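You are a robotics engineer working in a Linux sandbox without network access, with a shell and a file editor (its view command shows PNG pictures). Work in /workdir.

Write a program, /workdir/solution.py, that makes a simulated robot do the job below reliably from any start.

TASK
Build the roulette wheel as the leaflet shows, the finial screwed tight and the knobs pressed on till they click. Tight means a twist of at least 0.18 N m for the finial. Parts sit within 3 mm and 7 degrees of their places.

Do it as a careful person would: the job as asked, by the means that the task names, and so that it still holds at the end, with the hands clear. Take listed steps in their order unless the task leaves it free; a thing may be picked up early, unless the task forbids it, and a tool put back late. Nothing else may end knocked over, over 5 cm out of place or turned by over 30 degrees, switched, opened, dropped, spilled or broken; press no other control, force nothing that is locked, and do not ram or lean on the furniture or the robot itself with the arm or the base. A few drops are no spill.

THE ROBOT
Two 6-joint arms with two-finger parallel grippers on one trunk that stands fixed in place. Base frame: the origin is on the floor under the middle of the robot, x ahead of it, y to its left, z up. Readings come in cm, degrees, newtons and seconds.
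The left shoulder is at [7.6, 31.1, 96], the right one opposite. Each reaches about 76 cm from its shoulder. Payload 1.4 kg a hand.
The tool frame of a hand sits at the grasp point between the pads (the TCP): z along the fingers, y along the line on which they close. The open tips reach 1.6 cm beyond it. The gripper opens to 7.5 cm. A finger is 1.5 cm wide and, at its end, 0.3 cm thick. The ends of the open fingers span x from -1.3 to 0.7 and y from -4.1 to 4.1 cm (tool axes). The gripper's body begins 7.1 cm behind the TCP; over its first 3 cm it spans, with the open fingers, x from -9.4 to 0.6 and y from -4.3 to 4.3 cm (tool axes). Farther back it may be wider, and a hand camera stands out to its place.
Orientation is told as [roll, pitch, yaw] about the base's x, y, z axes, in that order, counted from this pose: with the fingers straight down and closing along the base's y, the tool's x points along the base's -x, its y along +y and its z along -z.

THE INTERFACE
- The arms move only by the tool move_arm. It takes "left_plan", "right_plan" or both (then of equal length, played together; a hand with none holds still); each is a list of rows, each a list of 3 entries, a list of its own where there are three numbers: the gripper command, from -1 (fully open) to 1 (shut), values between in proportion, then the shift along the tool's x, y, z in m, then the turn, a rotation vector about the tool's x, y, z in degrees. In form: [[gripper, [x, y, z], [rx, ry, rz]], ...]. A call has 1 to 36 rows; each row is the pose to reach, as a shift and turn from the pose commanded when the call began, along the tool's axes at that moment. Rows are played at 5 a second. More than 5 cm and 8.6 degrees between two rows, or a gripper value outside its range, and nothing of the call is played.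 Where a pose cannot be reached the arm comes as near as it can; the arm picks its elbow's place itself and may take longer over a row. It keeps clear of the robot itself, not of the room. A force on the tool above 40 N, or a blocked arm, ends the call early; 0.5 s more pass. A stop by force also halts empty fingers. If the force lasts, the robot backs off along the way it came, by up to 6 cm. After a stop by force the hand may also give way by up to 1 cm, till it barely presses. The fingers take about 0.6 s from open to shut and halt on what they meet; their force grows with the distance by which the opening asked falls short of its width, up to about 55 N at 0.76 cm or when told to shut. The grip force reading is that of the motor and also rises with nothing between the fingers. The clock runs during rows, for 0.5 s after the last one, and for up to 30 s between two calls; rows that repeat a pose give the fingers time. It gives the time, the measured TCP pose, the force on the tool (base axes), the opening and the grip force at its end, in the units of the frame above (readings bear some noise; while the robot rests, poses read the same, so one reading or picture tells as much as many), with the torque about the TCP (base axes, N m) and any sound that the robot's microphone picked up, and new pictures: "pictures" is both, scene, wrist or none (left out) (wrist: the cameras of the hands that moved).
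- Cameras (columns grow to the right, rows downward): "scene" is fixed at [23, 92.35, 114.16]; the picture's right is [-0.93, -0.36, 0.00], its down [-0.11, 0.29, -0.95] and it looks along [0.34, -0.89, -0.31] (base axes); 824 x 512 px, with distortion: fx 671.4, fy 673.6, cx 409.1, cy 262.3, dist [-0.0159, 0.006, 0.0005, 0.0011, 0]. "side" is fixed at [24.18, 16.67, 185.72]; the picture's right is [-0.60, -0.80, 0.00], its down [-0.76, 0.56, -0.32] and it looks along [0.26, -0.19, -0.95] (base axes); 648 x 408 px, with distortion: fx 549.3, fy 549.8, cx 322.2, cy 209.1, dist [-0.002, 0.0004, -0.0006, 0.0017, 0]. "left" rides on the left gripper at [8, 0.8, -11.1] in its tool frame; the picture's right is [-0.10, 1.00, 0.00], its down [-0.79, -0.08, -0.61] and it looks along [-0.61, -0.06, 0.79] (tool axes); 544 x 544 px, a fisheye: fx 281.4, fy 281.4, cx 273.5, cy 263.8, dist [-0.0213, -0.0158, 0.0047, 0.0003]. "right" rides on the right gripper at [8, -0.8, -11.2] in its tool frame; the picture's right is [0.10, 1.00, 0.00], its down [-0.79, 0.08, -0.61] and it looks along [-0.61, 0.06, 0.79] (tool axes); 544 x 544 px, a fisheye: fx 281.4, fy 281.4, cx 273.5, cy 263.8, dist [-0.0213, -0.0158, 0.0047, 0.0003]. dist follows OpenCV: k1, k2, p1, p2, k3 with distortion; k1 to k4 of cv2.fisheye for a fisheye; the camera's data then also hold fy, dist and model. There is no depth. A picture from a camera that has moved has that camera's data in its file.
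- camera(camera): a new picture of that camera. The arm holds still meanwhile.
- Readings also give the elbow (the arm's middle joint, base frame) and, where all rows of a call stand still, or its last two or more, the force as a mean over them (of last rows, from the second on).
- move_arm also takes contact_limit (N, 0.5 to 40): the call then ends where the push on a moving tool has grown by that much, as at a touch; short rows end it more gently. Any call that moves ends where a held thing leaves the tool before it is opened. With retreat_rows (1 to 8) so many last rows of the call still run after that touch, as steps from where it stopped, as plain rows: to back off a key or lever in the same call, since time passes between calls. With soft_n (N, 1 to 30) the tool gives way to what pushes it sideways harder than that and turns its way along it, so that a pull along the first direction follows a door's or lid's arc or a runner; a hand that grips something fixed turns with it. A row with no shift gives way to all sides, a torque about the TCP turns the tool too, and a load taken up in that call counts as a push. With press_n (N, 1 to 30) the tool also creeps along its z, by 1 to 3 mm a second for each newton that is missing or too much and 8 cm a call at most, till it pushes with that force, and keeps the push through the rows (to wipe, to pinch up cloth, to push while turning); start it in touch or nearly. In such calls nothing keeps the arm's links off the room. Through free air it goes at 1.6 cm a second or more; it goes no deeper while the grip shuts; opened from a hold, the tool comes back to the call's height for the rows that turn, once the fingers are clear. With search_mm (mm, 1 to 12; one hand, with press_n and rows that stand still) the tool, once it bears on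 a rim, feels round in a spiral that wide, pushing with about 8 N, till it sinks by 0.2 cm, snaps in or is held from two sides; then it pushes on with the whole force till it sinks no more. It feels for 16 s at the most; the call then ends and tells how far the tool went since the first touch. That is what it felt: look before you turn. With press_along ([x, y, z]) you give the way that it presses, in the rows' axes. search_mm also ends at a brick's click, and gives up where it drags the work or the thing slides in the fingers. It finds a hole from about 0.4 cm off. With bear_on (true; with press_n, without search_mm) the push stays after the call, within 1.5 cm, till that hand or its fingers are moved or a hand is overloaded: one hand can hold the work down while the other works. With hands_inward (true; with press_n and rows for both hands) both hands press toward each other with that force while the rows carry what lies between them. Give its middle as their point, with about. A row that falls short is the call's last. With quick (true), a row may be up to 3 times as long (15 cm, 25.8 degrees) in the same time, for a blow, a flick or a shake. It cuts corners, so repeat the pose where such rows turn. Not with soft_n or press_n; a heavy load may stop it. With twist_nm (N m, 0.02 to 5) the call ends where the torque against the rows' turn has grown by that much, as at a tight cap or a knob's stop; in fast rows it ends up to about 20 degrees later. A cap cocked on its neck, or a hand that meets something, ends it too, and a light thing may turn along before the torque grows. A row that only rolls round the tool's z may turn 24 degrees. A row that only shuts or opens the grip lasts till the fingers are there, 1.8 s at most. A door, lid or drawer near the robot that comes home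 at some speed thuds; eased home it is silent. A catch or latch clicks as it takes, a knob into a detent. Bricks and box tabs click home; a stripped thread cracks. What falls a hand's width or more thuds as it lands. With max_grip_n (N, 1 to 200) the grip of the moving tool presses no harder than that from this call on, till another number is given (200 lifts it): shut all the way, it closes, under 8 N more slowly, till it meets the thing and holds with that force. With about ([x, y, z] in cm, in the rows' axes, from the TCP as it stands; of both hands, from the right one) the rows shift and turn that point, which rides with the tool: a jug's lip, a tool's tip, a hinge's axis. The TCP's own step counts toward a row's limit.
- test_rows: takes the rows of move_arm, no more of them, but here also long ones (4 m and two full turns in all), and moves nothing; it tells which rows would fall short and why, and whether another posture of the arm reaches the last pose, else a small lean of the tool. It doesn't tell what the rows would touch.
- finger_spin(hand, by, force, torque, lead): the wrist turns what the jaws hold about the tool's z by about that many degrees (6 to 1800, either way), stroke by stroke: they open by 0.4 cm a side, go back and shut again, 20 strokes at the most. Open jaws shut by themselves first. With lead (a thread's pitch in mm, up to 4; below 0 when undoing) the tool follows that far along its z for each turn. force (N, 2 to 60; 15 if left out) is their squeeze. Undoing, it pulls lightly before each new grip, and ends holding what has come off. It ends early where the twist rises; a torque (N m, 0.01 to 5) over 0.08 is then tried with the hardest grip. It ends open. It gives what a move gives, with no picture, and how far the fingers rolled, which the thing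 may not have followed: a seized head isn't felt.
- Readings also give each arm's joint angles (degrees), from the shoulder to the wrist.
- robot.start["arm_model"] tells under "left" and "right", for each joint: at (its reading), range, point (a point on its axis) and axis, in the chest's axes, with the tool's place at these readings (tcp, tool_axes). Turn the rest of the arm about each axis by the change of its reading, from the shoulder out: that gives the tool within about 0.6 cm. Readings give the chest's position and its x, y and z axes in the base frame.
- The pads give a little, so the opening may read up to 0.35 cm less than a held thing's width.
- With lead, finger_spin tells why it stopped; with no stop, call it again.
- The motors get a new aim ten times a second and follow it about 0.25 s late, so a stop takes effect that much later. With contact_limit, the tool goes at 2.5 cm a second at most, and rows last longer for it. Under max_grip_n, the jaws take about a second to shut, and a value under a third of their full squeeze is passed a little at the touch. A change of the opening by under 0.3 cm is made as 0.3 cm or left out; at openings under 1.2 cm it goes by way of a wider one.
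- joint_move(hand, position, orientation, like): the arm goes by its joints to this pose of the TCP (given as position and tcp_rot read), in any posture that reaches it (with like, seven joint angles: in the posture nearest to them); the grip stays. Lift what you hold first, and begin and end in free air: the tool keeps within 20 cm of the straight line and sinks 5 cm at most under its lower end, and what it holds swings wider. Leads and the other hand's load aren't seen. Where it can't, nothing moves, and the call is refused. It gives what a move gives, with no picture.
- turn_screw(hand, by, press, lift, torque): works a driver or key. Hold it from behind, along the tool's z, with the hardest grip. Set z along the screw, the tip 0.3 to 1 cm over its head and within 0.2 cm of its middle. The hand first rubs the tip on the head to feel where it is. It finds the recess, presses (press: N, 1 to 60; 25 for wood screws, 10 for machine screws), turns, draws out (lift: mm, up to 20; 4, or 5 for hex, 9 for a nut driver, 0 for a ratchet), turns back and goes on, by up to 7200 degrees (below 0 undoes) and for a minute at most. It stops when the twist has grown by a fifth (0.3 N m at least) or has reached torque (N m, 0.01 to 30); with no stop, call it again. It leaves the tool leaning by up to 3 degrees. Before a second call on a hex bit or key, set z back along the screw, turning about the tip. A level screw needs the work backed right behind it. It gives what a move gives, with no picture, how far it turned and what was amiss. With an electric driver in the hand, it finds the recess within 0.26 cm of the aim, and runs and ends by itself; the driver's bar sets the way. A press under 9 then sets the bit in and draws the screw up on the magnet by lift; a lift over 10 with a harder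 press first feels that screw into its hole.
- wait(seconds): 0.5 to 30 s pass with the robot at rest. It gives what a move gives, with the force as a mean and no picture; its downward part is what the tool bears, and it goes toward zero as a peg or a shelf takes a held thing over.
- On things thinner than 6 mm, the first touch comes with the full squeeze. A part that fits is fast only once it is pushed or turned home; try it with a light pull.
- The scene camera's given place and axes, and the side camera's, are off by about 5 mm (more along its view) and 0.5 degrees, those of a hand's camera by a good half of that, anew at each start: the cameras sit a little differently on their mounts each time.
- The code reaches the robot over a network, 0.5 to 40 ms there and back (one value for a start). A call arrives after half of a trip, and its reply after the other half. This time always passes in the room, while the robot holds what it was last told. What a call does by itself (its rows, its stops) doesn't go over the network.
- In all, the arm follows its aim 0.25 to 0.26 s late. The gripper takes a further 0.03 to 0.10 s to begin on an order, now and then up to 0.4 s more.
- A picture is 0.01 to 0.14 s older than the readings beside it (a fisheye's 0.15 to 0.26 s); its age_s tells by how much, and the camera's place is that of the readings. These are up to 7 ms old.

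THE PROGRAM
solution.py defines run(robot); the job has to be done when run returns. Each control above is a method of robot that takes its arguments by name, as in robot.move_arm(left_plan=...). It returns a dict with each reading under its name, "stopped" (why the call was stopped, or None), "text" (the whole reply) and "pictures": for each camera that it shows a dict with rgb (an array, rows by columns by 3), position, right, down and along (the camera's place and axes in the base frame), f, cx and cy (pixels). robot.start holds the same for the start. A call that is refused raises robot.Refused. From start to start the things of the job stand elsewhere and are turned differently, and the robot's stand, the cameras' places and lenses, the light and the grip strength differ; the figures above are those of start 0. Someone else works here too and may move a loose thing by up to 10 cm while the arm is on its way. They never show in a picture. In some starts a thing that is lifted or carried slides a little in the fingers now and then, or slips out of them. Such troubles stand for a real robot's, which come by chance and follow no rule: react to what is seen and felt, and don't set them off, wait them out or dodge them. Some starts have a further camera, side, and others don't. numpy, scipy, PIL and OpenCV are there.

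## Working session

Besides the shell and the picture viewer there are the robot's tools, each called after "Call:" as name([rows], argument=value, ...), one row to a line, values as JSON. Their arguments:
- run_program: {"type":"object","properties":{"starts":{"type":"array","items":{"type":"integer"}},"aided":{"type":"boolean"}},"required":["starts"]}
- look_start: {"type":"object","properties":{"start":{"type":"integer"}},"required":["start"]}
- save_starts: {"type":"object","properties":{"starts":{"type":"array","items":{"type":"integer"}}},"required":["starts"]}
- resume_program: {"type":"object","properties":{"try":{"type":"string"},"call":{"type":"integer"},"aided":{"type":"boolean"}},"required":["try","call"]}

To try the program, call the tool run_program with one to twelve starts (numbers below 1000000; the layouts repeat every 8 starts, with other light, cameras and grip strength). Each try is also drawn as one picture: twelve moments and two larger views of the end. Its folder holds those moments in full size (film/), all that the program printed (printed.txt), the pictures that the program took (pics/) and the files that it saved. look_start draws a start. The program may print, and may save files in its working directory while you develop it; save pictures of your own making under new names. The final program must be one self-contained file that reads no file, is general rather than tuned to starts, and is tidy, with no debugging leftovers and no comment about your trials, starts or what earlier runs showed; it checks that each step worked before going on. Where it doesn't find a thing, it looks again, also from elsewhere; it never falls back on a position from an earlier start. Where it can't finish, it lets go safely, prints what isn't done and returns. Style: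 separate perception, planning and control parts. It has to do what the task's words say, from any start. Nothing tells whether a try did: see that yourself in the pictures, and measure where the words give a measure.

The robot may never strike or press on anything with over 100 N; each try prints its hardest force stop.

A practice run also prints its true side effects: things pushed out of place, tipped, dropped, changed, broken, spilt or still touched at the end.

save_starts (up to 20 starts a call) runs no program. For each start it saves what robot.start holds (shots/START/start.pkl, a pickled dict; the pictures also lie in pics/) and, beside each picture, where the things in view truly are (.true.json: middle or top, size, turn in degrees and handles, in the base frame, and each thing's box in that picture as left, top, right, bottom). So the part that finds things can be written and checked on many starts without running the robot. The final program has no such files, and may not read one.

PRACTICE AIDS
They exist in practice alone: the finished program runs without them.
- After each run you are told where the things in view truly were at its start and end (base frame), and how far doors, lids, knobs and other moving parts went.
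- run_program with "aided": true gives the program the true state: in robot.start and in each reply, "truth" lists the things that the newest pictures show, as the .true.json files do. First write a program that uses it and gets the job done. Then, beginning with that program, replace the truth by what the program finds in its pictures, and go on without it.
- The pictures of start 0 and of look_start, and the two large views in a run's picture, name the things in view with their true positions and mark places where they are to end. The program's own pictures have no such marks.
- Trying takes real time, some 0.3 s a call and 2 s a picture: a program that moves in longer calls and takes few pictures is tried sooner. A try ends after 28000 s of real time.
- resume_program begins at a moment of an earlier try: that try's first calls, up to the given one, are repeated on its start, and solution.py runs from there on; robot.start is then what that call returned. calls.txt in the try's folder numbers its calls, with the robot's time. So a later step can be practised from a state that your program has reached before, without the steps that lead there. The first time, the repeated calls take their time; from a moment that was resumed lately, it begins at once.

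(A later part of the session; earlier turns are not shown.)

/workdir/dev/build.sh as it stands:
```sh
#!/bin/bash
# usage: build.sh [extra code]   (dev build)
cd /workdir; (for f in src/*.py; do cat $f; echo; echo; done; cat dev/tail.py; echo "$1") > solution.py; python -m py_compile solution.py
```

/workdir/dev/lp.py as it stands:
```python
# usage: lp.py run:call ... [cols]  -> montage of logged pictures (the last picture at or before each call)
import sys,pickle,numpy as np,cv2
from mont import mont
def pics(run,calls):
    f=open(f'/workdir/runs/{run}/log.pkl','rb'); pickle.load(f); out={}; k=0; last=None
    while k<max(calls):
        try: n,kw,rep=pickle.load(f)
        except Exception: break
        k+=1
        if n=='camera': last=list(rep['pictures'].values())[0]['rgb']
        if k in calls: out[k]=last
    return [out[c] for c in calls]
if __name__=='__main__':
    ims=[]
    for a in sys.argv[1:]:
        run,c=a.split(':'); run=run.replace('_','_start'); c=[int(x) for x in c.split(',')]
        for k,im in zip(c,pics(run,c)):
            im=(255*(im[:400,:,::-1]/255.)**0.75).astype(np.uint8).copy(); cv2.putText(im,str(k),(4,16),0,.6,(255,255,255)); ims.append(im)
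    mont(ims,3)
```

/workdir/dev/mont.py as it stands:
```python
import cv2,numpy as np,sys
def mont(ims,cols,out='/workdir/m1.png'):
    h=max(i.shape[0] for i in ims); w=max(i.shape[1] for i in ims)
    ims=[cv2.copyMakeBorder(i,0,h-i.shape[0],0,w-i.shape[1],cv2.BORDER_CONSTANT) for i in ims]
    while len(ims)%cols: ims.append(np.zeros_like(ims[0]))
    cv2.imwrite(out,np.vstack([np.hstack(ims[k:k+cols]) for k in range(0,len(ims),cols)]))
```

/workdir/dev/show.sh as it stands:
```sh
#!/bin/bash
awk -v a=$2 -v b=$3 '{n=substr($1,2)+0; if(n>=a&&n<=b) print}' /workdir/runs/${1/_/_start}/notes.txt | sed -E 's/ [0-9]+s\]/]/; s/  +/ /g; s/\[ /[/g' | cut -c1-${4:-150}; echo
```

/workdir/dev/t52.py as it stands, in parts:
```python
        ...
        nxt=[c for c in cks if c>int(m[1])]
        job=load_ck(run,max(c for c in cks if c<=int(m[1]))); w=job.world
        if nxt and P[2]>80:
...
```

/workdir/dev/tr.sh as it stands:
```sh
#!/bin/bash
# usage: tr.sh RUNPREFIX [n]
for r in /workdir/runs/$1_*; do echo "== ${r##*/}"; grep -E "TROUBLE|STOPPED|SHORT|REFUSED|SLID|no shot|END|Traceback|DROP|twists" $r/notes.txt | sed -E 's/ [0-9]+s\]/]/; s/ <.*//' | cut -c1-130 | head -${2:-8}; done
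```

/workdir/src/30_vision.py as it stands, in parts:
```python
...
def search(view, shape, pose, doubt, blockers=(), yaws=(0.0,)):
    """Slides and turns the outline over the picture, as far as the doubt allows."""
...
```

```bash
cd /workdir/dev; sed -i 's/w=job.world$/w=job.world; T=w.table; T.points=T.place(np.dstack(np.meshgrid(*map(np.arange,T.SIZE))))/' t52.py; python t52.py 062_261 051_150 051_154 058_242 058_244 058_246 061_254 061_253
```

```text
261 was 7.9 -15 -5 now 8.0 lean -15 yaw -50 room 1.57 [ 27.55 -31.85  85.06] 0.8s
150 was 4.9 -15 42 now 4.9 lean -15 yaw 42 room 16.62 [26.    8.   74.61] 2.8s
150 was 6.4 -5 20 now 6.6 lean -30 yaw 42 room 16.55 [26.    8.   74.61] 2.1s
150 was 9.4 -15 42 now 9.4 lean -15 yaw 42 room 16.22 [26.    8.   74.61] 1.1s
154 was 2.0 -10 -2 now 2.1 lean -10 yaw 43 room 1.41 [ 29.72 -30.95  84.81] 0.3s
242 was 2.0 -10 -2 now 2.1 lean -10 yaw 43 room 1.40 [ 29.62 -31.02  85.05] 0.3s
244 was 2.8 0 13 now 2.9 lean 0 yaw -107 room 2.31 [38.02 -3.83 84.84] 2.0s
244 was 5.4 -15 30 now 5.4 lean -15 yaw 30 room 16.09 [26.   10.   74.48] 1.9s
244 was 7.2 -10 -9 now 7.2 lean -10 yaw 81 room 1.24 [38.9  -5.98 84.79] 1.0s
246 was 4.8 -15 42 now 4.8 lean -15 yaw 42 room 16.64 [26.    8.   74.46] 2.9s
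246 was 6.3 -5 35 now 6.5 lean -5 yaw -10 room 1.18 [39.64 -6.43 84.8 ] 2.1s
246 was 9.2 -20 42 now 9.2 lean -20 yaw 42 room 16.32 [26.    8.   74.46] 1.1s
254 was 5.2 -15 11 now 5.2 lean -15 yaw 11 room 16.36 [30.   14.   74.33] 2.6s
254 was 6.4 -5 35 now 6.6 lean -5 yaw -10 room 1.24 [39.52 -6.48 84.59] 2.1s
254 was 9.1 -15 52 now 9.1 lean -15 yaw 52 room 17.05 [24.    6.   74.33] 1.1s
253 was 8.7 -20 19 now 8.7 lean -20 yaw 19 room 1.70 [ 28.76 -28.6   85.23] 0.8s
```

```bash
cd /workdir/dev; cat > t53.py <<'EOF'
import glob,re,sys,collections,numpy as np
C=collections.defaultdict(collections.Counter); bad=[]
for r in sorted(sum([glob.glob('/workdir/runs/%s_*'%p) for p in sys.argv[1:]],[])):
    n=0; plan=''
    for l in open(r+'/notes.txt'):
        if 'PLAN' in l: n=0; plan=l.split('PLAN')[1].strip()
        if '] enter ' in l: n+=1
        m=re.search(r'\] entered (\w+) (\S+) \[.*\] (\d)',l)
        if m:
            C[m[1]][n]+=1
            if n>(3 if m[1] in('deflector','knob') else 6): bad.append((r[-3:],n,re.sub(r'\s+',' ',plan)[:80]))
            n=0
for k,v in C.items(): print(k,sorted(v.items()))
for b in bad: print(*b)
EOF
python t53.py 051 058 061 062
```

```text
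deflector [(0, 2), (1, 194), (2, 53), (3, 1), (5, 3), (9, 1), (10, 1), (16, 1)]
bearing [(2, 30), (3, 2)]
rotor [(1, 8), (2, 23), (3, 1)]
turret [(3, 13), (4, 17), (5, 2)]
cross [(1, 19), (2, 13)]
finial [(0, 30), (1, 3)]
knob [(0, 11), (1, 110), (2, 2), (3, 1), (4, 1), (5, 2), (6, 1), (12, 1)]
150 5 deflector right 1.7 lean 25 yaws -54 48 [ 55.87 -29.58] [54.77 -2.42 77.49]
153 5 deflector right 5.1 lean 45 yaws -47 -269 [ 59.13 -29.25] [46.42 15.44 77.03]
244 4 knob left 1.5 lean 5 yaws 53 -39 [26.24 32.76] [41.96 1.14 84.87]
244 5 knob left 2.8 lean 0 yaws 63 13 [23.59 35.72] [38.02 -3.83 84.84]
247 6 knob right 0.0 lean 10 yaws 68 1 [26.2 -3.59] [ 37.36 -29.63 84.68]
249 9 deflector right 5.0 lean 40 yaws -48 -270 [ 62.37 -32.79] [46.61 15.27 77.58]
249 5 knob left 1.2 lean 5 yaws 11 -40 [31.41 35.1 ] [41.41 0.73 84.87]
251 10 deflector right 0.2 lean 10 yaws -84 -44 [ 21.48 -52.29] [ 42.11 -38.19 77.52]
257 16 deflector right 5.0 lean 40 yaws -47 -269 [ 62.49 -32.47] [46.47 15.47 77.58]
259 5 deflector right 0.2 lean 10 yaws -84 -44 [ 21.68 -52.29] [ 42.31 -38.06 77.7 ]
261 12 knob right 7.9 lean -15 yaws 7 -5 [16.5 -5.18] [ 27.55 -31.85 85.06]
```

```bash
cd /workdir; for a in "061_251 70 125" "062_259 70 105" "061_249 70 113" "051_153 98 135"; do dev/show.sh $a 110 | grep -E "PLAN|held|enter|see bowl|confirm|closed" | awk '/PLAN/{n++} n==1' | tail -n +2; echo; done; cd dev; python lp.py 061_251:84,87,96 062_259:87 061_249:87,96
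```

```text
[79] closed deflector 1.08 [-0.02 0.11 -0.09]
[81] held 0.75 0.76 [0.01 -0.01 0.03 0.21 1.31 -0.03]
[84] held 0.79 0.76 [0.01 -0. 0.02 0.27 0.14 0.37]
[84] see bowl 0.80 0.67 [0.23 -0.06 0.02 -0.37 0.09 0.11]
[86] held 0.81 0.76 [0.01 -0.01 0.04 0.25 0.64 -0.13]
[86] see bowl 0.78 0.54 [0.06 -0.03 -0.04 0.14 -0.18 0.05]
[88] enter deflector 0.53 [0.07 0.01] 3
[89] entered deflector 0.20 [0.02 0.05] 3
[93] see bowl 0.79 0.57 [-0.01 -0.01 0.02 0.01 0.04 -0.11]
[93] confirm deflector 0.84 1.00 [-0.03 0.02 0.16 -0.54 2.2 0.37]

[80] closed deflector 1.08 [-0.05 -0.03 -0.05]
[82] held 0.82 0.76 [-0.02 -0.03 0.01 -0.16 0.32 -0.36]
[85] held 0.85 0.78 [-0.02 -0.02 0.01 -0.28 0.18 -0.15]
[85] see bowl 0.86 0.68 [0.32 -0.03 -0.05 -0.43 -0.17 0.29]
[88] held 0.90 0.78 [-0.03 -0.01 0.02 -0.53 0.42 -0.18]
[88] see bowl 0.86 0.56 [0.03 -0.01 -0.01 0.04 0.02 -0.13]
[90] enter deflector 0.60 [0.06 -0.03] 3
[91] entered deflector 0.20 [0.07 0.01] 3
[95] see bowl 0.86 0.58 [-0.04 -0.04 0.07 0.2 -0.04 -0.07]
[95] confirm deflector 0.91 1.00 [-0.02 0.01 0.15 -0.69 1.28 -0.15]

[79] closed deflector 1.07 [-0.04 -0.09 -0.08]
[81] held 0.88 0.71 [0.01 -0. 0.01 -0.05 0.14 -0.16]
[84] held 0.81 0.71 [0.02 -0.01 0.02 0.08 0.44 -0.32]
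[84] see bowl 0.89 0.41 [-0.16 0.2 -0.11 0.09 0.69 0.13]
[89] held 0.82 0.73 [0.02 0.01 0.02 -0.11 0.71 -0.52]
[89] see bowl 0.78 0.38 [0.08 0. -0.05 0.04 0.17 0.2 ]
[93] enter deflector 0.91 [0.23 0.08] 3
[94] enter deflector 0.91 [0.13 -0.17] 2
[95] enter deflector 0.95 [-0.02 -0.16] 1
[96] enter deflector 0.65 [0.6 -0.08] 0
[98] held 0.82 0.71 [0.01 0.04 0.01 0.1 0.49 -0.37]
[98] see bowl 0.77 0.39 [-0.01 0.01 0.03 -0.04 -0.04 -0.02]
[101] enter deflector 0.90 [0.23 0.18] 3
[102] enter deflector 0.90 [-0.03 -0.09] 2
[103] enter deflector 0.86 [0.08 -0.18] 1
[104] enter deflector 0.66 [0.58 -0.09] 0
[106] held 0.76 0.71 [0. 0.02 0.01 -0.23 0.43 -0.28]
[106] see bowl 0.79 0.39 [-0. 0. -0.03 0.03 -0.03 0.02]
[108] enter deflector 0.86 [0.06 0.05] 3
[109] entered deflector 0.08 [0.06 0.08] 2
[113] see bowl 0.78 0.41 [-0.06 -0. -0. 0.12 -0.02 -0.11]
[113] confirm deflector 0.89 1.00 [0.03 -0.01 0.1 -0.02 -0.21 0.01]

[107] closed deflector 1.08 [-0.07 0.09 0.1 ]
[109] held 0.89 0.71 [-0.02 0.02 -0.02 -0.12 -0.03 -0.31]
[112] held 0.91 0.73 [-0.03 0.03 -0.01 -0.27 0.09 -0.47]
[112] see bowl 0.74 0.38 [0. 0.05 0.01 0.05 0.37 -0.19]
[114] held 0.90 0.73 [-0.03 0.02 -0.01 0.03 -0.17 -0.24]
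[114] see bowl 0.68 0.37 [-0.06 0.04 -0.05 -0.04 0.34 0.3 ]
[117] enter deflector 0.85 [0.22 0.17] 3
[118] enter deflector 0.86 [0.15 0.03] 2
[119] enter deflector 0.85 [0.28 0.03] 1
[120] enter deflector 0.64 [0.53 -0.16] 0
[123] held 0.91 0.71 [-0.01 0.02 0. -0.19 1.04 -0.08]
[123] see bowl 0.68 0.37 [-0.04 0.07 -0.01 -0.02 0.32 0.46]
[126] enter deflector 0.87 [0.06 0.12] 3
[127] entered deflector 0.21 [-0.07 0.09] 2
[131] see bowl 0.66 0.38 [-0.06 0.05 -0.08 0.14 0.25 0.38]
[131] confirm deflector 0.92 1.00 [-0.06 -0.01 0.09 0.83 -1.19 -0.39]
```

View /workdir/m1.png

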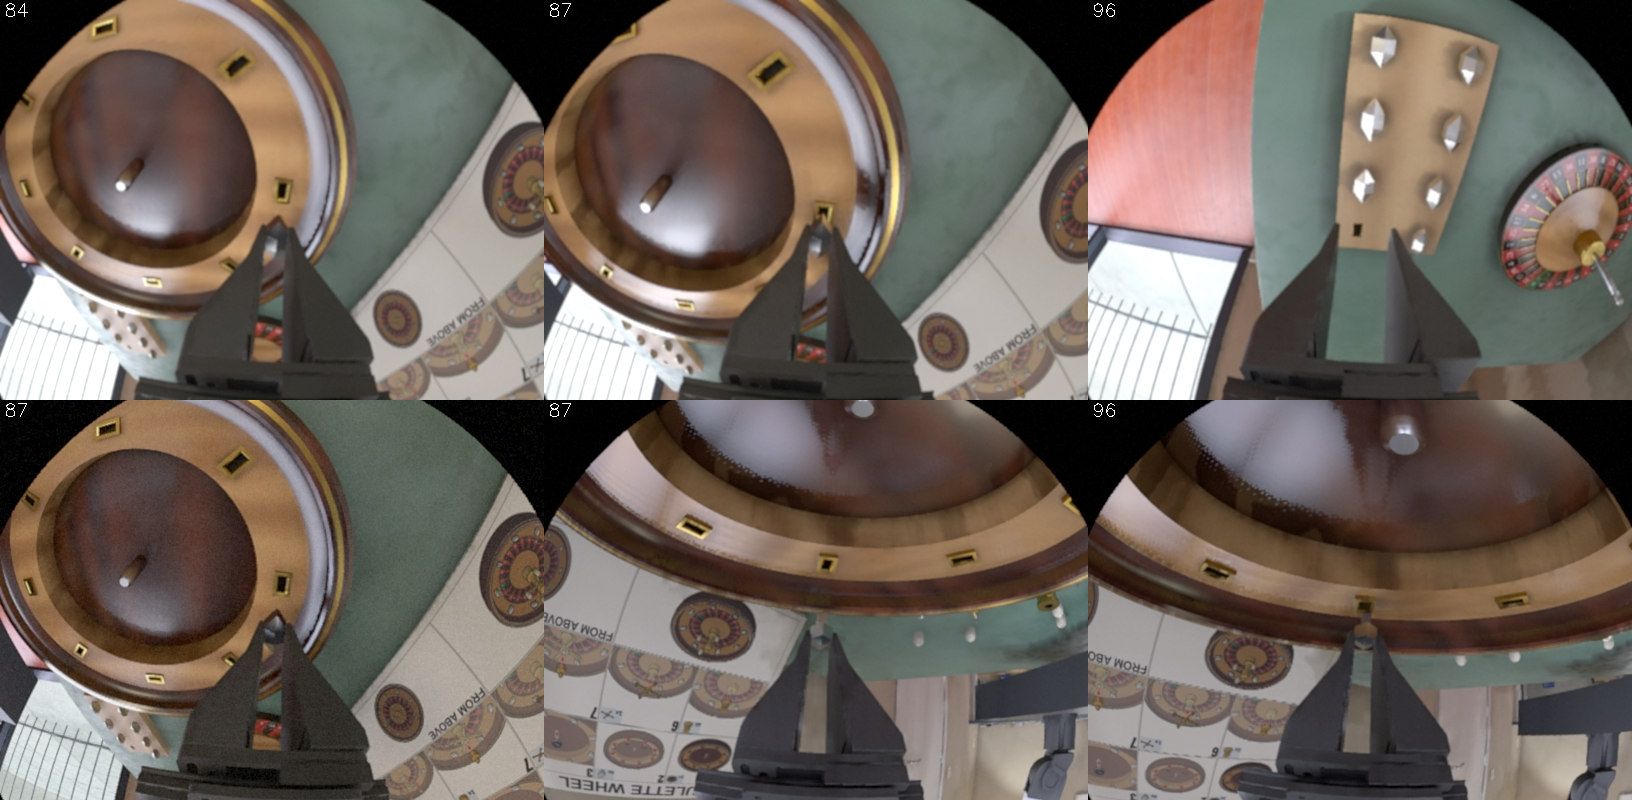

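```bash
cd /workdir; grep -h "entered deflector" runs/04[6-9]_*/notes.txt runs/05[18]_*/notes.txt runs/06[12]_*/notes.txt | awk '{print $NF}' | sort | uniq -c; dev/show.sh 061_251 93 280 110 | grep -E "PLAN|enter|held|see bowl" | awk '/PLAN/{p=($0 ~ /42.11/)} p' | head -30; dev/show.sh 062_259 93 280 110 | grep -E "PLAN|enter" | awk '/PLAN/{p=($0 ~ /42.31/)} p'
```

```text
      3 0
      7 1
    137 2
    173 3
[159] PLAN deflector right 0.2 lean 10 yaws -84 -44 [21.48 -52.29] [42.11 -38.19 77.52]
[169] held 0.82 0.76 [-0.01 -0.05 0.04 0.42 -0.08 -0.26]
[172] held 0.76 0.76 [0.02 -0.03 0.07 -0.03 1.66 -0.03]
[172] see bowl 0.85 0.48 [-0.03 -0.16 0.07 -0.03 0.63 -0.16]
[174] held 0.71 0.76 [-0.02 -0.03 0.03 -0.09 -0.34 0.09]
[174] see bowl 0.82 0.37 [0.03 -0.02 -0.05 -0.03 -0.08 0.02]
[176] enter deflector 1.19 [0.08 0. ] 3
[177] enter deflector 1.18 [0.04 -0.16] 2
[178] enter deflector 1.20 [0.23 -0.18] 1
[179] enter deflector 0.71 [-0.16 0.03] 0
[181] held 0.76 0.78 [-0.02 -0.02 0.03 0. -0.23 -0.4 ]
[181] see bowl 0.82 0.38 [0. 0.04 0. 0.01 0.09 0.16]
[183] enter deflector 1.03 [-0.05 0.02] 3
[184] enter deflector 0.58 [-0.15 0.03] 2
[185] enter deflector 0.31 [-0.11 0.05] 2
[186] enter deflector 0.31 [-0.01 -0.04] 2
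[187] enter deflector 0.31 [-0. 0.03] 1
[188] enter deflector 0.31 [0. -0.02] 0
[188] entered deflector 0.31 [0. 0.] 0
[192] see bowl 0.78 0.43 [-0.01 0.05 0.02 0.01 -0.02 -0.13]
[164] PLAN deflector right 0.2 lean 10 yaws -84 -44 [21.68 -52.29] [42.31 -38.06 77.7 ]
[182] enter deflector 1.11 [0.1 -0.11] 3
[183] enter deflector 1.14 [0.14 -0.1 ] 2
[184] enter deflector 1.13 [0.32 -0.32] 1
[185] enter deflector 0.64 [-0.08 0.01] 0
[190] enter deflector 0.65 [-0.06 0.01] 3
[191] entered deflector 0.26 [-0.02 -0.03] 2
```

```bash
cd /workdir; dev/build.sh; python dev/final.py /tmp/final_try.py
```

```text
long lines: 0 of 3138
unused: []
unused in edges {'eye'}
unused in edges {'eye'}
```

Call:
run_program(starts=[264,265,266,267,268,269,270,271])

```text
start 264: the program ran to its end; ended at 2040 s after 887 calls; force stops 0; side effects: none; picture: runs/063_start264/film.png
truly, at the start (base frame, cm): roulette bowl middle [59.9, 4.3, 76.8], turned -91.0 degrees; ball bearing middle [49.1, 28.6, 74.5], turned -85.0 degrees; roulette rotor middle [67.3, -22.5, 79.0], turned -92.0 degrees; turret middle [42.5, 28.5, 75.7], turned -119.0 degrees; handle cross middle [65.0, 27.5, 74.7], turned -45.0 degrees; ball deflector middle [48.8, -19.2, 76.0], turned -89.0 degrees; ball deflector middle [48.9, -23.8, 76.0], turned -89.0 degrees; ball deflector middle [48.9, -28.4, 76.0], turned -89.0 degrees; ball deflector middle [49.0, -33.0, 76.0], turned -89.0 degrees; ball deflector middle [53.8, -19.2, 76.0], turned -89.0 degrees; ball deflector middle [53.9, -23.8, 76.0], turned -89.0 degrees; ball deflector middle [53.9, -28.4, 76.0], turned -89.0 degrees; ball deflector middle [54.0, -33.0, 76.0], turned -89.0 degrees; finial middle [46.6, 34.2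, 75.7], turned -92.0 degrees; handle knob middle [55.0, 36.3, 74.9], turned -78.0 degrees; handle knob middle [56.8, 44.2, 74.9], turned -95.0 degrees
truly, at the end (base frame, cm): roulette bowl middle [50.6, 6.4, 76.8], turned 13.0 degrees; ball bearing middle [50.7, 6.4, 75.5], turned 108.0 degrees; roulette rotor middle [50.7, 6.4, 81.0], turned -103.0 degrees; turret middle [50.7, 6.5, 82.1], turned 172.0 degrees; handle cross middle [50.7, 6.4, 84.5], turned -117.0 degrees; ball deflector middle [61.5, 9.0, 78.0], turned -77.0 degrees; ball deflector middle [60.1, 0.6, 78.0], turned -32.0 degrees; ball deflector middle [41.1, 12.2, 78.0], turned 149.0 degrees; ball deflector middle [39.8, 3.8, 78.0], turned 104.0 degrees; ball deflector middle [53.2, -4.4, 78.0], turned 13.0 degrees; ball deflector middle [56.5, 15.9, 78.0], turned -123.0 degrees; ball deflector middle [48.0, 17.3, 78.0], turned -167.0 degrees; ball deflector middle [44.8, -3.1, 78.0], turned 59.0 degrees; finial middle [50.7, 6.4, 86.7], turned 174.0 degrees; handle knob middle [54.8, 4.3, 85.3], turned 68.0 degrees; handle knob middle [52.8, 10.5, 85.3], turned 92.0 degrees
The wheel is built.

start 265: the program ran to its end; ended at 1981 s after 830 calls; force stops 0; side effects: none; picture: runs/063_start265/film.png
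truly, at the start (base frame, cm): roulette bowl middle [47.4, 4.2, 76.8], turned -45.0 degrees; ball bearing middle [17.7, 12.0, 74.5], turned -66.0 degrees; roulette rotor middle [71.6, -11.0, 79.0], turned -41.0 degrees; turret middle [27.6, 14.7, 75.7], turned -43.0 degrees; handle cross middle [33.5, 22.9, 74.7], turned -23.0 degrees; ball deflector middle [53.6, -22.8, 76.0], turned -48.0 degrees; ball deflector middle [56.7, -26.2, 76.0], turned -48.0 degrees; ball deflector middle [59.8, -29.6, 76.0], turned -48.0 degrees; ball deflector middle [62.8, -33.0, 76.0], turned -48.0 degrees; ball deflector middle [57.3, -19.4, 76.0], turned -48.0 degrees; ball deflector middle [60.4, -22.9, 76.0], turned -48.0 degrees; ball deflector middle [63.5, -26.3, 76.0], turned -48.0 degrees; ball deflector middle [66.6, -29.7, 76.0], turned -48.0 degrees; finial middle [23.7, 7.0, 75.7], turned -18.0 degrees; handle knob middle [17.4, 20.2, 74.9], turned -43.0 degrees; handle knob middle [20.9, 18.1, 74.9], turned -16.0 degrees
truly, at the end (base frame, cm): roulette bowl middle [42.5, -3.9, 76.8], turned 9.0 degrees; ball bearing middle [42.4, -3.9, 75.5], turned -120.0 degrees; roulette rotor middle [42.4, -3.9, 81.0], turned 162.0 degrees; turret middle [42.4, -3.9, 82.1], turned 112.0 degrees; handle cross middle [42.4, -3.9, 84.5], turned 93.0 degrees; ball deflector middle [44.3, -14.9, 78.0], turned 9.0 degrees; ball deflector middle [53.5, -2.1, 78.0], turned 100.0 degrees; ball deflector middle [31.5, -5.7, 78.0], turned 100.0 degrees; ball deflector middle [49.0, 5.2, 78.0], turned 55.0 degrees; ball deflector middle [51.5, -10.4, 78.0], turned 144.0 degrees; ball deflector middle [35.9, -12.9, 78.0], turned 53.0 degrees; ball deflector middle [33.4, 2.6, 78.0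], turned -36.0 degrees; ball deflector middle [40.7, 7.1, 78.0], turned 9.0 degrees; finial middle [42.4, -3.9, 86.7], turned 86.0 degrees; handle knob middle [47.0, -3.7, 85.3], turned -29.0 degrees; handle knob middle [42.7, -8.5, 85.3], turned 23.0 degrees
The wheel is built.

start 266: the program ran to its end; ended at 1459 s after 666 calls; force stops 0; side effects: none; picture: runs/063_start266/film.png
truly, at the start (base frame, cm): roulette bowl middle [34.1, -30.6, 76.8], turned -91.0 degrees; ball bearing middle [17.6, -7.5, 74.5], turned -86.0 degrees; roulette rotor middle [42.3, -59.8, 79.0], turned -89.0 degrees; turret middle [28.1, -7.8, 75.7], turned -94.0 degrees; handle cross middle [43.6, -6.9, 74.7], turned -18.0 degrees; ball deflector middle [22.8, -51.2, 76.0], turned -100.0 degrees; ball deflector middle [22.0, -55.7, 76.0], turned -100.0 degrees; ball deflector middle [21.2, -60.3, 76.0], turned -100.0 degrees; ball deflector middle [20.4, -64.8, 76.0], turned -100.0 degrees; ball deflector middle [27.7, -52.1, 76.0], turned -100.0 degrees; ball deflector middle [26.9, -56.6, 76.0], turned -100.0 degrees; ball deflector middle [26.1, -61.2, 76.0], turned -100.0 degrees; ball deflector middle [25.3, -65.7, 76.0], turned -100.0 degrees; finial middle [18.2, 0.9, 75.7], turned -86.0 degrees; handle knob middle [26.8, -12.2, 74.9], turned -75.0 degrees; handle knob middle [40.9, 8.2, 74.9], turned -94.0 degrees
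truly, at the end (base frame, cm): roulette bowl middle [34.1, -30.6, 76.8], turned -91.0 degrees; ball bearing middle [34.2, -30.6, 75.5], turned 64.0 degrees; roulette rotor middle [34.2, -30.6, 81.0], turned 122.0 degrees; turret middle [34.2, -30.7, 82.1], turned 34.0 degrees; handle cross middle [34.2, -30.6, 84.5], turned 123.0 degrees; ball deflector middle [41.9, -38.7, 78.0], turned -46.0 degrees; ball deflector middle [26.4, -22.6, 78.0], turned -46.0 degrees; ball deflector middle [45.3, -30.8, 78.0], turned -91.0 degrees; ball deflector middle [23.0, -30.4, 78.0], turned 89.0 degrees; ball deflector middle [34.4, -19.5, 78.0], turned -1.0 degrees; ball deflector middle [33.9, -41.8, 78.0], turned -1.0 degrees; ball deflector middle [42.2, -22.9, 78.0], turned 44.0 degrees; ball deflector middle [26.1, -38.3, 78.0], turned 44.0 degrees; finial middle [34.2, -30.6, 86.7], turned 71.0 degrees; handle knob middle [38.0, -28.1, 85.3], turned -127.0 degrees; handle knob middle [36.7, -34.5, 85.3], turned -149.0 degrees
The wheel is built.

start 267: the program ran to its end; ended at 1404 s after 662 calls; force stops 0; side effects: none; picture: runs/063_start267/film.png
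truly, at the start (base frame, cm): roulette bowl middle [33.0, -30.8, 76.8], turned -89.0 degrees; ball bearing middle [22.3, -5.6, 74.5], turned -118.0 degrees; roulette rotor middle [42.9, -61.1, 79.0], turned -94.0 degrees; turret middle [29.3, -6.4, 75.7], turned -73.0 degrees; handle cross middle [42.5, -4.9, 74.7], turned -10.0 degrees; ball deflector middle [20.3, -52.5, 76.0], turned -84.0 degrees; ball deflector middle [20.8, -57.1, 76.0], turned -84.0 degrees; ball deflector middle [21.2, -61.7, 76.0], turned -84.0 degrees; ball deflector middle [21.7, -66.3, 76.0], turned -84.0 degrees; ball deflector middle [25.3, -52.0, 76.0], turned -84.0 degrees; ball deflector middle [25.7, -56.6, 76.0], turned -84.0 degrees; ball deflector middle [26.2, -61.2, 76.0], turned -84.0 degrees; ball deflector middle [26.6, -65.8, 76.0], turned -84.0 degrees; finial middle [21.7, 2.2, 75.7], turned -79.0 degrees; handle knob middle [33.5, -3.7, 74.9], turned -86.0 degrees; handle knob middle [40.5, 9.4, 74.9], turned -102.0 degrees
truly, at the end (base frame, cm): roulette bowl middle [32.8, -30.3, 76.8], turned -130.0 degrees; ball bearing middle [32.7, -30.3, 75.5], turned -27.0 degrees; roulette rotor middle [32.7, -30.3, 81.0], turned 111.0 degrees; turret middle [32.7, -30.3, 82.1], turned 48.0 degrees; handle cross middle [32.6, -30.3, 84.5], turned 118.0 degrees; ball deflector middle [33.8, -41.4, 78.0], turned -85.0 degrees; ball deflector middle [31.7, -19.2, 78.0], turned -84.0 degrees; ball deflector middle [21.7, -31.4, 78.0], turned 6.0 degrees; ball deflector middle [41.3, -37.5, 78.0], turned -130.0 degrees; ball deflector middle [24.2, -23.2, 78.0], turned 51.0 degrees; ball deflector middle [39.9, -21.8, 78.0], turned -40.0 degrees; ball deflector middle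 [25.6, -38.9, 78.0], turned -40.0 degrees; ball deflector middle [43.8, -29.3, 78.0], turned 6.0 degrees; finial middle [32.7, -30.3, 86.7], turned 35.0 degrees; handle knob middle [28.6, -32.5, 85.3], turned -135.0 degrees; handle knob middle [34.8, -34.4, 85.3], turned -157.0 degrees
The wheel is built.

start 268: the program ran to its end; ended at 1804 s after 794 calls; force stops 0; side effects: none; picture: runs/063_start268/film.png
truly, at the start (base frame, cm): roulette bowl middle [45.7, 2.4, 76.8], turned -46.0 degrees; ball bearing middle [22.5, 9.0, 74.5], turned -54.0 degrees; roulette rotor middle [72.7, -15.3, 79.0], turned -39.0 degrees; turret middle [26.4, 15.0, 75.7], turned -63.0 degrees; handle cross middle [33.6, 23.0, 74.7], turned 0.0 degrees; ball deflector middle [50.3, -26.1, 76.0], turned -41.0 degrees; ball deflector middle [53.8, -29.1, 76.0], turned -41.0 degrees; ball deflector middle [57.3, -32.1, 76.0], turned -41.0 degrees; ball deflector middle [60.7, -35.1, 76.0], turned -41.0 degrees; ball deflector middle [53.6, -22.3, 76.0], turned -41.0 degrees; ball deflector middle [57.0, -25.3, 76.0], turned -41.0 degrees; ball deflector middle [60.5, -28.3, 76.0], turned -41.0 degrees; ball deflector middle [64.0, -31.3, 76.0], turned -41.0 degrees; finial middle [18.4, 5.9, 75.7], turned -54.0 degrees; handle knob middle [18.1, 15.0, 74.9], turned -52.0 degrees; handle knob middle [24.1, 35.5, 74.9], turned -17.0 degrees
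truly, at the end (base frame, cm): roulette bowl middle [42.2, -4.1, 76.8], turned 9.0 degrees; ball bearing middle [42.3, -4.0, 75.5], turned 149.0 degrees; roulette rotor middle [42.3, -4.1, 81.0], turned 112.0 degrees; turret middle [42.2, -4.1, 82.1], turned 102.0 degrees; handle cross middle [42.2, -4.1, 84.5], turned 125.0 degrees; ball deflector middle [51.3, -10.6, 78.0], turned 144.0 degrees; ball deflector middle [44.0, -15.1, 78.0], turned 9.0 degrees; ball deflector middle [33.2, 2.4, 78.0], turned 145.0 degrees; ball deflector middle [48.8, 4.9, 78.0], turned 54.0 degrees; ball deflector middle [35.7, -13.1, 78.0], turned 54.0 degrees; ball deflector middle [53.3, -2.3, 78.0], turned 99.0 degrees; ball deflector middle [31.2, -5.8, 78.0], turned 97.0 degrees; ball deflector middle [40.5, 6.9, 78.0], turned 8.0 degrees; finial middle [42.3, -4.1, 86.7], turned 115.0 degrees; handle knob middle [38.4, -6.8, 85.3], turned -59.0 degrees; handle knob middle [45.9, -1.4, 85.3], turned 48.0 degrees
The wheel is built.

start 269: the program ran to its end; ended at 1797 s after 812 calls; force stops 0; side effects: none; picture: runs/063_start269/film.png
truly, at the start (base frame, cm): roulette bowl middle [32.8, -30.3, 76.8], turned -91.0 degrees; ball bearing middle [24.6, -5.4, 74.5], turned -119.0 degrees; roulette rotor middle [43.0, -58.8, 79.0], turned -90.0 degrees; turret middle [29.2, -11.8, 75.7], turned -83.0 degrees; handle cross middle [45.7, -6.5, 74.7], turned -51.0 degrees; ball deflector middle [24.5, -50.3, 76.0], turned -104.0 degrees; ball deflector middle [23.3, -54.7, 76.0], turned -104.0 degrees; ball deflector middle [22.2, -59.2, 76.0], turned -104.0 degrees; ball deflector middle [21.0, -63.6, 76.0], turned -104.0 degrees; ball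 deflector middle [29.3, -51.5, 76.0], turned -104.0 degrees; ball deflector middle [28.2, -56.0, 76.0], turned -104.0 degrees; ball deflector middle [27.0, -60.4, 76.0], turned -104.0 degrees; ball deflector middle [25.9, -64.9, 76.0], turned -104.0 degrees; finial middle [19.9, -11.7, 75.7], turned -106.0 degrees; handle knob middle [30.9, -2.9, 74.9], turned -66.0 degrees; handle knob middle [17.0, -5.1, 74.9], turned -126.0 degrees
truly, at the end (base frame, cm): roulette bowl middle [32.5, -32.1, 76.8], turned -146.0 degrees; ball bearing middle [32.5, -32.1, 75.5], turned -13.0 degrees; roulette rotor middle [32.5, -32.2, 81.0], turned 130.0 degrees; turret middle [32.4, -32.2, 82.1], turned 59.0 degrees; handle cross middle [32.5, -32.2, 84.5], turned 133.0 degrees; ball deflector middle [23.2, -38.3, 78.0], turned -56.0 degrees; ball deflector middle [43.4, -34.3, 78.0], turned -11.0 degrees; ball deflector middle [34.6, -21.2, 78.0], turned -101.0 degrees; ball deflector middle [38.7, -41.4, 78.0], turned 34.0 degrees; ball deflector middle [26.2, -22.9, 78.0], turned 34.0 degrees; ball deflector middle [41.7, -25.9, 78.0], turned -56.0 degrees; ball deflector middle [30.3, -43.1, 78.0], turned -101.0 degrees; ball deflector middle [21.6, -30.0, 78.0], turned -11.0 degrees; finial middle [32.5, -32.2, 86.7], turned 30.0 degrees; handle knob middle [29.1, -35.3, 85.3], turned -124.0 degrees; handle knob middle [29.4, -28.8, 85.3], turned -100.0 degrees
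The wheel is built.

start 270: the program ran to its end; ended at 1718 s after 767 calls; force stops 0; side effects: none; picture: runs/063_start270/film.png
truly, at the start (base frame, cm): roulette bowl middle [47.5, 4.5, 76.8], turned -43.0 degrees; ball bearing middle [22.4, 11.8, 74.5], turned -20.0 degrees; roulette rotor middle [71.6, -14.8, 79.0], turned -51.0 degrees; turret middle [27.0, 14.7, 75.7], turned -44.0 degrees; handle cross middle [34.8, 28.4, 74.7], turned 2.0 degrees; ball deflector middle [51.2, -22.8, 76.0], turned -54.0 degrees; ball deflector middle [53.9, -26.5, 76.0], turned -54.0 degrees; ball deflector middle [56.7, -30.2, 76.0], turned -54.0 degrees; ball deflector middle [59.4, -33.9, 76.0], turned -54.0 degrees; ball deflector middle [55.2, -19.9, 76.0], turned -54.0 degrees; ball deflector middle [58.0, -23.6, 76.0], turned -54.0 degrees; ball deflector middle [60.7, -27.3, 76.0], turned -54.0 degrees; ball deflector middle [63.4, -31.0, 76.0], turned -54.0 degrees; finial middle [20.5, 2.8, 75.7], turned -9.0 degrees; handle knob middle [18.2, 20.9, 74.9], turned -31.0 degrees; handle knob middle [19.8, 16.8, 74.9], turned -56.0 degrees
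truly, at the end (base frame, cm): roulette bowl middle [43.9, -4.1, 76.8], turned 10.0 degrees; ball bearing middle [43.9, -4.1, 75.5], turned 143.0 degrees; roulette rotor middle [43.9, -4.1, 81.0], turned 96.0 degrees; turret middle [43.8, -4.1, 82.1], turned 50.0 degrees; handle cross middle [43.8, -4.1, 84.5], turned 125.0 degrees; ball deflector middle [33.0, -6.0, 78.0], turned 99.0 degrees; ball deflector middle [45.8, -15.1, 78.0], turned 10.0 degrees; ball deflector middle [54.9, -2.3, 78.0], turned 99.0 degrees; ball deflector middle [34.9, 2.3, 78.0], turned 145.0 degrees; ball deflector middle [53.0, -10.6, 78.0], turned 145.0 degrees; ball deflector middle [37.5, -13.2, 78.0], turned 55.0 degrees; ball deflector middle [42.0, 6.9, 78.0], turned 9.0 degrees; ball deflector middle [50.4, 5.0, 78.0], turned 55.0 degrees; finial middle [43.9, -4.1, 86.7], turned 11.0 degrees; handle knob middle [46.5, -7.8, 85.3], turned 1.0 degrees; handle knob middle [40.1, -6.7, 85.3], turned -24.0 degrees
The wheel is built.

start 271: the program ran to its end; ended at 1683 s after 764 calls; force stops 0; side effects: none; picture: runs/063_start271/film.png
truly, at the start (base frame, cm): roulette bowl middle [33.8, -30.9, 76.8], turned -92.0 degrees; ball bearing middle [18.9, -9.2, 74.5], turned -76.0 degrees; roulette rotor middle [43.0, -59.0, 79.0], turned -83.0 degrees; turret middle [29.5, -7.8, 75.7], turned -116.0 degrees; handle cross middle [40.0, -7.5, 74.7], turned -45.0 degrees; ball deflector middle [19.8, -52.5, 76.0], turned -80.0 degrees; ball deflector middle [20.6, -57.0, 76.0], turned -80.0 degrees; ball deflector middle [21.4, -61.5, 76.0], turned -80.0 degrees; ball deflector middle [22.2, -66.0, 76.0], turned -80.0 degrees; ball deflector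 middle [24.8, -51.6, 76.0], turned -80.0 degrees; ball deflector middle [25.6, -56.1, 76.0], turned -80.0 degrees; ball deflector middle [26.4, -60.7, 76.0], turned -80.0 degrees; ball deflector middle [27.1, -65.2, 76.0], turned -80.0 degrees; finial middle [18.4, -1.0, 75.7], turned -115.0 degrees; handle knob middle [26.7, -3.2, 74.9], turned -78.0 degrees; handle knob middle [32.1, 7.7, 74.9], turned -60.0 degrees
truly, at the end (base frame, cm): roulette bowl middle [33.4, -31.8, 76.8], turned -130.0 degrees; ball bearing middle [33.4, -31.8, 75.5], turned 1.0 degrees; roulette rotor middle [33.3, -31.8, 81.0], turned 118.0 degrees; turret middle [33.3, -31.9, 82.1], turned 1.0 degrees; handle cross middle [33.3, -31.9, 84.5], turned 114.0 degrees; ball deflector middle [24.8, -24.6, 78.0], turned 50.0 degrees; ball deflector middle [22.3, -32.8, 78.0], turned 4.0 degrees; ball deflector middle [32.4, -20.7, 78.0], turned -85.0 degrees; ball deflector middle [41.9, -39.0, 78.0], turned 50.0 degrees; ball deflector middle [40.6, -23.3, 78.0], turned -40.0 degrees; ball deflector middle [26.2, -40.3, 78.0], turned -40.0 degrees; ball deflector middle [34.3, -42.9, 78.0], turned -85.0 degrees; ball deflector middle [44.5, -30.8, 78.0], turned 5.0 degrees; finial middle [33.3, -31.8, 86.7], turned 19.0 degrees; handle knob middle [37.5, -30.0, 85.3], turned -160.0 degrees; handle knob middle [35.2, -36.0, 85.3], turned -126.0 degrees
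The wheel is built.
```

```bash
cd /workdir; dev/tr.sh 063 10 | grep -v END; for r in runs/063_*; do echo -n "${r##*start}:$(grep -c "HEARD.*snap" $r/notes.txt) "; done; grep -h HEARD runs/063_*/notes.txt | sed 's/.*HEARD//' | sort | uniq -c; python dev/t53.py 063
```

```text
== 063_start264
[605] TROUBLE a place cannot be got at route:1705
[642] twists 0.04 [0.   0.09 0.11 0.15 0.22 0.28 0.35 0.35]
[762] TROUBLE the knob is not where it was look:2650
== 063_start265
[138] TROUBLE the deflector does not go into its seat seat:2757
[612] twists 0.06 [0.   0.06 0.15 0.19 0.18 0.27 0.32 0.26 0.23 0.24 0.25]
[622] twists 0.06 [0.   0.19 0.2  0.34 0.38]
== 063_start266
[525] twists 0.05 [0.   0.03 0.12 0.15 0.16 0.2  0.27 0.3  0.32]
== 063_start267
[520] twists 0.04 [0.   0.04 0.09 0.14 0.15 0.16 0.16 0.12 0.17 0.21 0.24]
[530] twists 0.04 [0.   0.18 0.28 0.3  0.3  0.35]
== 063_start268
[318] SLID 0.91 0.90 [ 0.27  0.04  0.03  0.03  0.49 -0.06]
[334] TROUBLE the turret is not where it was look:2650
[612] twists 0.05 [0.   0.05 0.1  0.11 0.11 0.21 0.23 0.2  0.23 0.29 0.33]
[620] twists 0.05 [0.   0.25 0.35 0.39]
== 063_start269
[271] TROUBLE the bearing is not where it was look:2650
[561] twists 0.06 [0.   0.04 0.14 0.13 0.19 0.17 0.21 0.26 0.19 0.21 0.26]
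[569] twists 0.06 [0.   0.26 0.3  0.34]
[598] SLID 0.86 0.50 [ 0.38  0.07 -0.48 -0.06  4.33  0.01]
[622] TROUBLE the knob does not go into its seat seat:2757
[627] SLID 0.93 0.47 [ -0.35  -0.07   0.26  -0.53 -13.54   0.06]
[642] TROUBLE a knob does not click on click_on:2806
[647] TROUBLE the cross is not where it was look:2650
[674] TROUBLE the bowl is nowhere to be seen seek_bowl:2552
== 063_start270
[95] TROUBLE the deflector does not seem to sit in its seat confirm:2826
[272] SLID 0.86 0.78 [-0.24  0.01 -0.16 -0.37  0.39 -0.44]
[558] twists 0.05 [0.   0.05 0.08 0.15 0.2  0.11 0.18 0.21 0.23 0.26 0.3 ]
[566] twists 0.05 [0.   0.23 0.34 0.33]
== 063_start271
[286] TROUBLE the bearing is not where it was look:2650
[333] TROUBLE the bearing does not go into its seat seat:2757
[589] twists 0.05 [0.   0.04 0.1  0.14 0.17 0.22 0.21 0.3  0.29 0.23 0.28]
[597] twists 0.05 [0.   0.29 0.33 0.32]
[723] TROUBLE a knob does not click on click_on:2806
[743] TROUBLE a knob does not click on click_on:2806
264:4 265:4 266:4 267:4 268:4 269:4 270:4 271:4      32  snap
deflector [(1, 46), (2, 16), (6, 1), (23, 1)]
bearing [(2, 6), (3, 1), (10, 1)]
rotor [(1, 3), (2, 5)]
turret [(3, 2), (4, 6)]
cross [(1, 5), (2, 3)]
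finial [(0, 6), (1, 2)]
knob [(1, 30), (2, 2), (3, 2), (11, 1)]
264 6 deflector right 5.8 lean 45 yaws -270 8 [ 53.04 -24.79] [62.6 0.85 77.33]
265 23 deflector right 5.1 lean 40 yaws -47 -269 [ 59.27 -29.19] [46.36 15.55 77.23]
269 11 knob right 0.0 lean 10 yaws 48 3 [30.45 -2.8 ] [ 28.97 -28.83 84.81]
271 10 bearing right 6.4 lean -25 yaws 42 -4 [ 19.69 -17.47] [ 32.8 -31.85 75.56]
```

```bash
cd /workdir; dev/show.sh 063_269 590 700 130 | grep -vE "see knob"
```

```text
[591] closed knob 1.39 [-0.02 -0.09 -0.03]
[593] held 0.96 0.46 [-0.04 -0.01 0.03 0.08 -0.67 -0.01]
[596] held 0.90 0.44 [-0.01 0.01 0. -0.23 0.08 0.04]
[596] see cross 0.86 0.72 [-0.04 -0.07 0.02 -0.1 0. 0.09]
[598] held 0.71 0.45 [-0.01 0.01 0.02 0.2 -0.43 -0.03]
[598] SLID 0.86 0.50 [0.38 0.07 -0.48 -0.06 4.33 0.01]
[598] see cross 0.88 0.67 [0.03 -0.01 0. -0.09 -0.11 0.11]
[601] enter knob 1.02 [-0.13 0.15] 1
[602] enter knob 1.08 [-0.03 0.12] 0
[604] held 0.87 0.52 [-0.01 -0.03 0.04 -0.54 -0.83 0.13]
[604] see cross 0.87 0.67 [0.01 0.02 -0.05 0.09 0.09 -1.11]
[606] enter knob 1.02 [-0.14 0.16] 1
[607] enter knob 1.09 [-0.01 0.07] 0
[609] held 0.85 0.51 [-0.06 -0.07 0.09 -0.52 -1.5 0.12]
[609] see cross 0.86 0.67 [0.03 -0.03 0.01 -0.03 -0.15 -0.94]
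[611] enter knob 0.97 [-0.07 0.12] 1
[612] enter knob 0.68 [-0.16 -0.05] 0
[614] held 0.80 0.51 [-0.1 -0.14 0.1 -0.32 -2.43 0.07]
[614] see cross 0.87 0.66 [0.01 0.02 0.01 -0.1 0.07 -0.48]
[616] enter knob 1.01 [-0.05 0.18] 1
[617] enter knob 1.04 [0. 0.03] 0
[619] held 0.78 0.53 [0.09 -0.06 0. -0.14 1.01 0.04]
[619] see cross 0.86 0.64 [-0.01 -0.07 0.02 0.01 0.05 -0.48]
[621] enter knob 1.02 [-0.05 0.15] 1
[622] enter knob 1.10 [0.06 0.12] 0
[622] TROUBLE the knob does not go into its seat seat:2757 <put:2721 <attempt:3062 <fetch:3057 <advance:3039
[627] held 0.72 0.57 [-0.04 -0.01 -0.08 0.43 0.93 -0.11]
[627] SLID 0.93 0.47 [-0.35 -0.07 0.26 -0.53 -13.54 0.06]
[627] see cross 0.79 0.79 [-0.01 0.07 0.09 0.07 -0.16 -1.24]
[629] held 0.97 0.46 [0.01 -0.01 -0.01 -0.16 0.26 0. ]
[629] see cross 0.87 0.74 [0.05 -0.01 0.03 0.08 0.01 0.06]
[631] enter knob 0.34 [-0.04 -0.04] 1
[632] entered knob 0.14 [0.11 -0.02] 1
[633] press 3 49.87 [0.06 0.08 0.08 0.16 -0.17 -0.07] 
[634] press 6 49.87 [0.3 0.26 -0.08 -0.94 1.22 0.12] 
[635] press 9 49.87 [0.48 0.41 -0.16 -3.13 3.21 0.27] 
[636] press 13 49.87 [0.51 0.35 -0.22 -3.12 3.32 0.07] 
[637] press 16 49.87 [0.52 0.36 -0.27 -3.12 3.22 0.07] 
[638] press 19 49.87 [0.52 0.32 -0.29 -3.12 3.22 0.07] 
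[639] press 22 49.87 [0.54 0.3 -0.34 -3.12 3.32 -0.03] 
[640] press 25 49.87 [0.54 0.31 -0.38 -3.12 3.02 -0.03] 
[642] TROUBLE a knob does not click on click_on:2806 <seat:2759 <put:2721 <attempt:3062 <finish_carry:3076
[647] held 0.85 0.46 [0.02 -0.01 -0.03 -0.01 0.64 -0. ]
[647] see cross 0.62 0.83 [0.17 0.25 -0.02 0.23 -0.78 1.14]
[647] TROUBLE the cross is not where it was look:2650 <seat:2748 <put:2721 <attempt:3062 <finish_carry:3076
[674] TROUBLE the bowl is nowhere to be seen seek_bowl:2552 <recover:3137 <build:3020
[679] held 0.97 0.46 [-0.01 -0. -0.01 -0.17 0.16 0. ]
[682] set down knob [0.11 0.03 0.29] 0.36
[688] cross [0.82 0.82 0.82 0.82] [0.03 0.02 -0.05 -0.01 0.54 -2.56]
[688] PLAN knob right 0.0 lean 10 yaws 22 -12 [46.11 -13.97] [28.94 -34.94 84.89]
[696] closed knob 1.39 [-0.16 -0.21 0.04]
[698] held 0.97 0.46 [-0. 0. 0.04 0.01 -0.62 -0. ]
```

```bash
cd /workdir/dev; python lp.py 063_269:595,598,622,627,647,655
```

```text
(no output)
```

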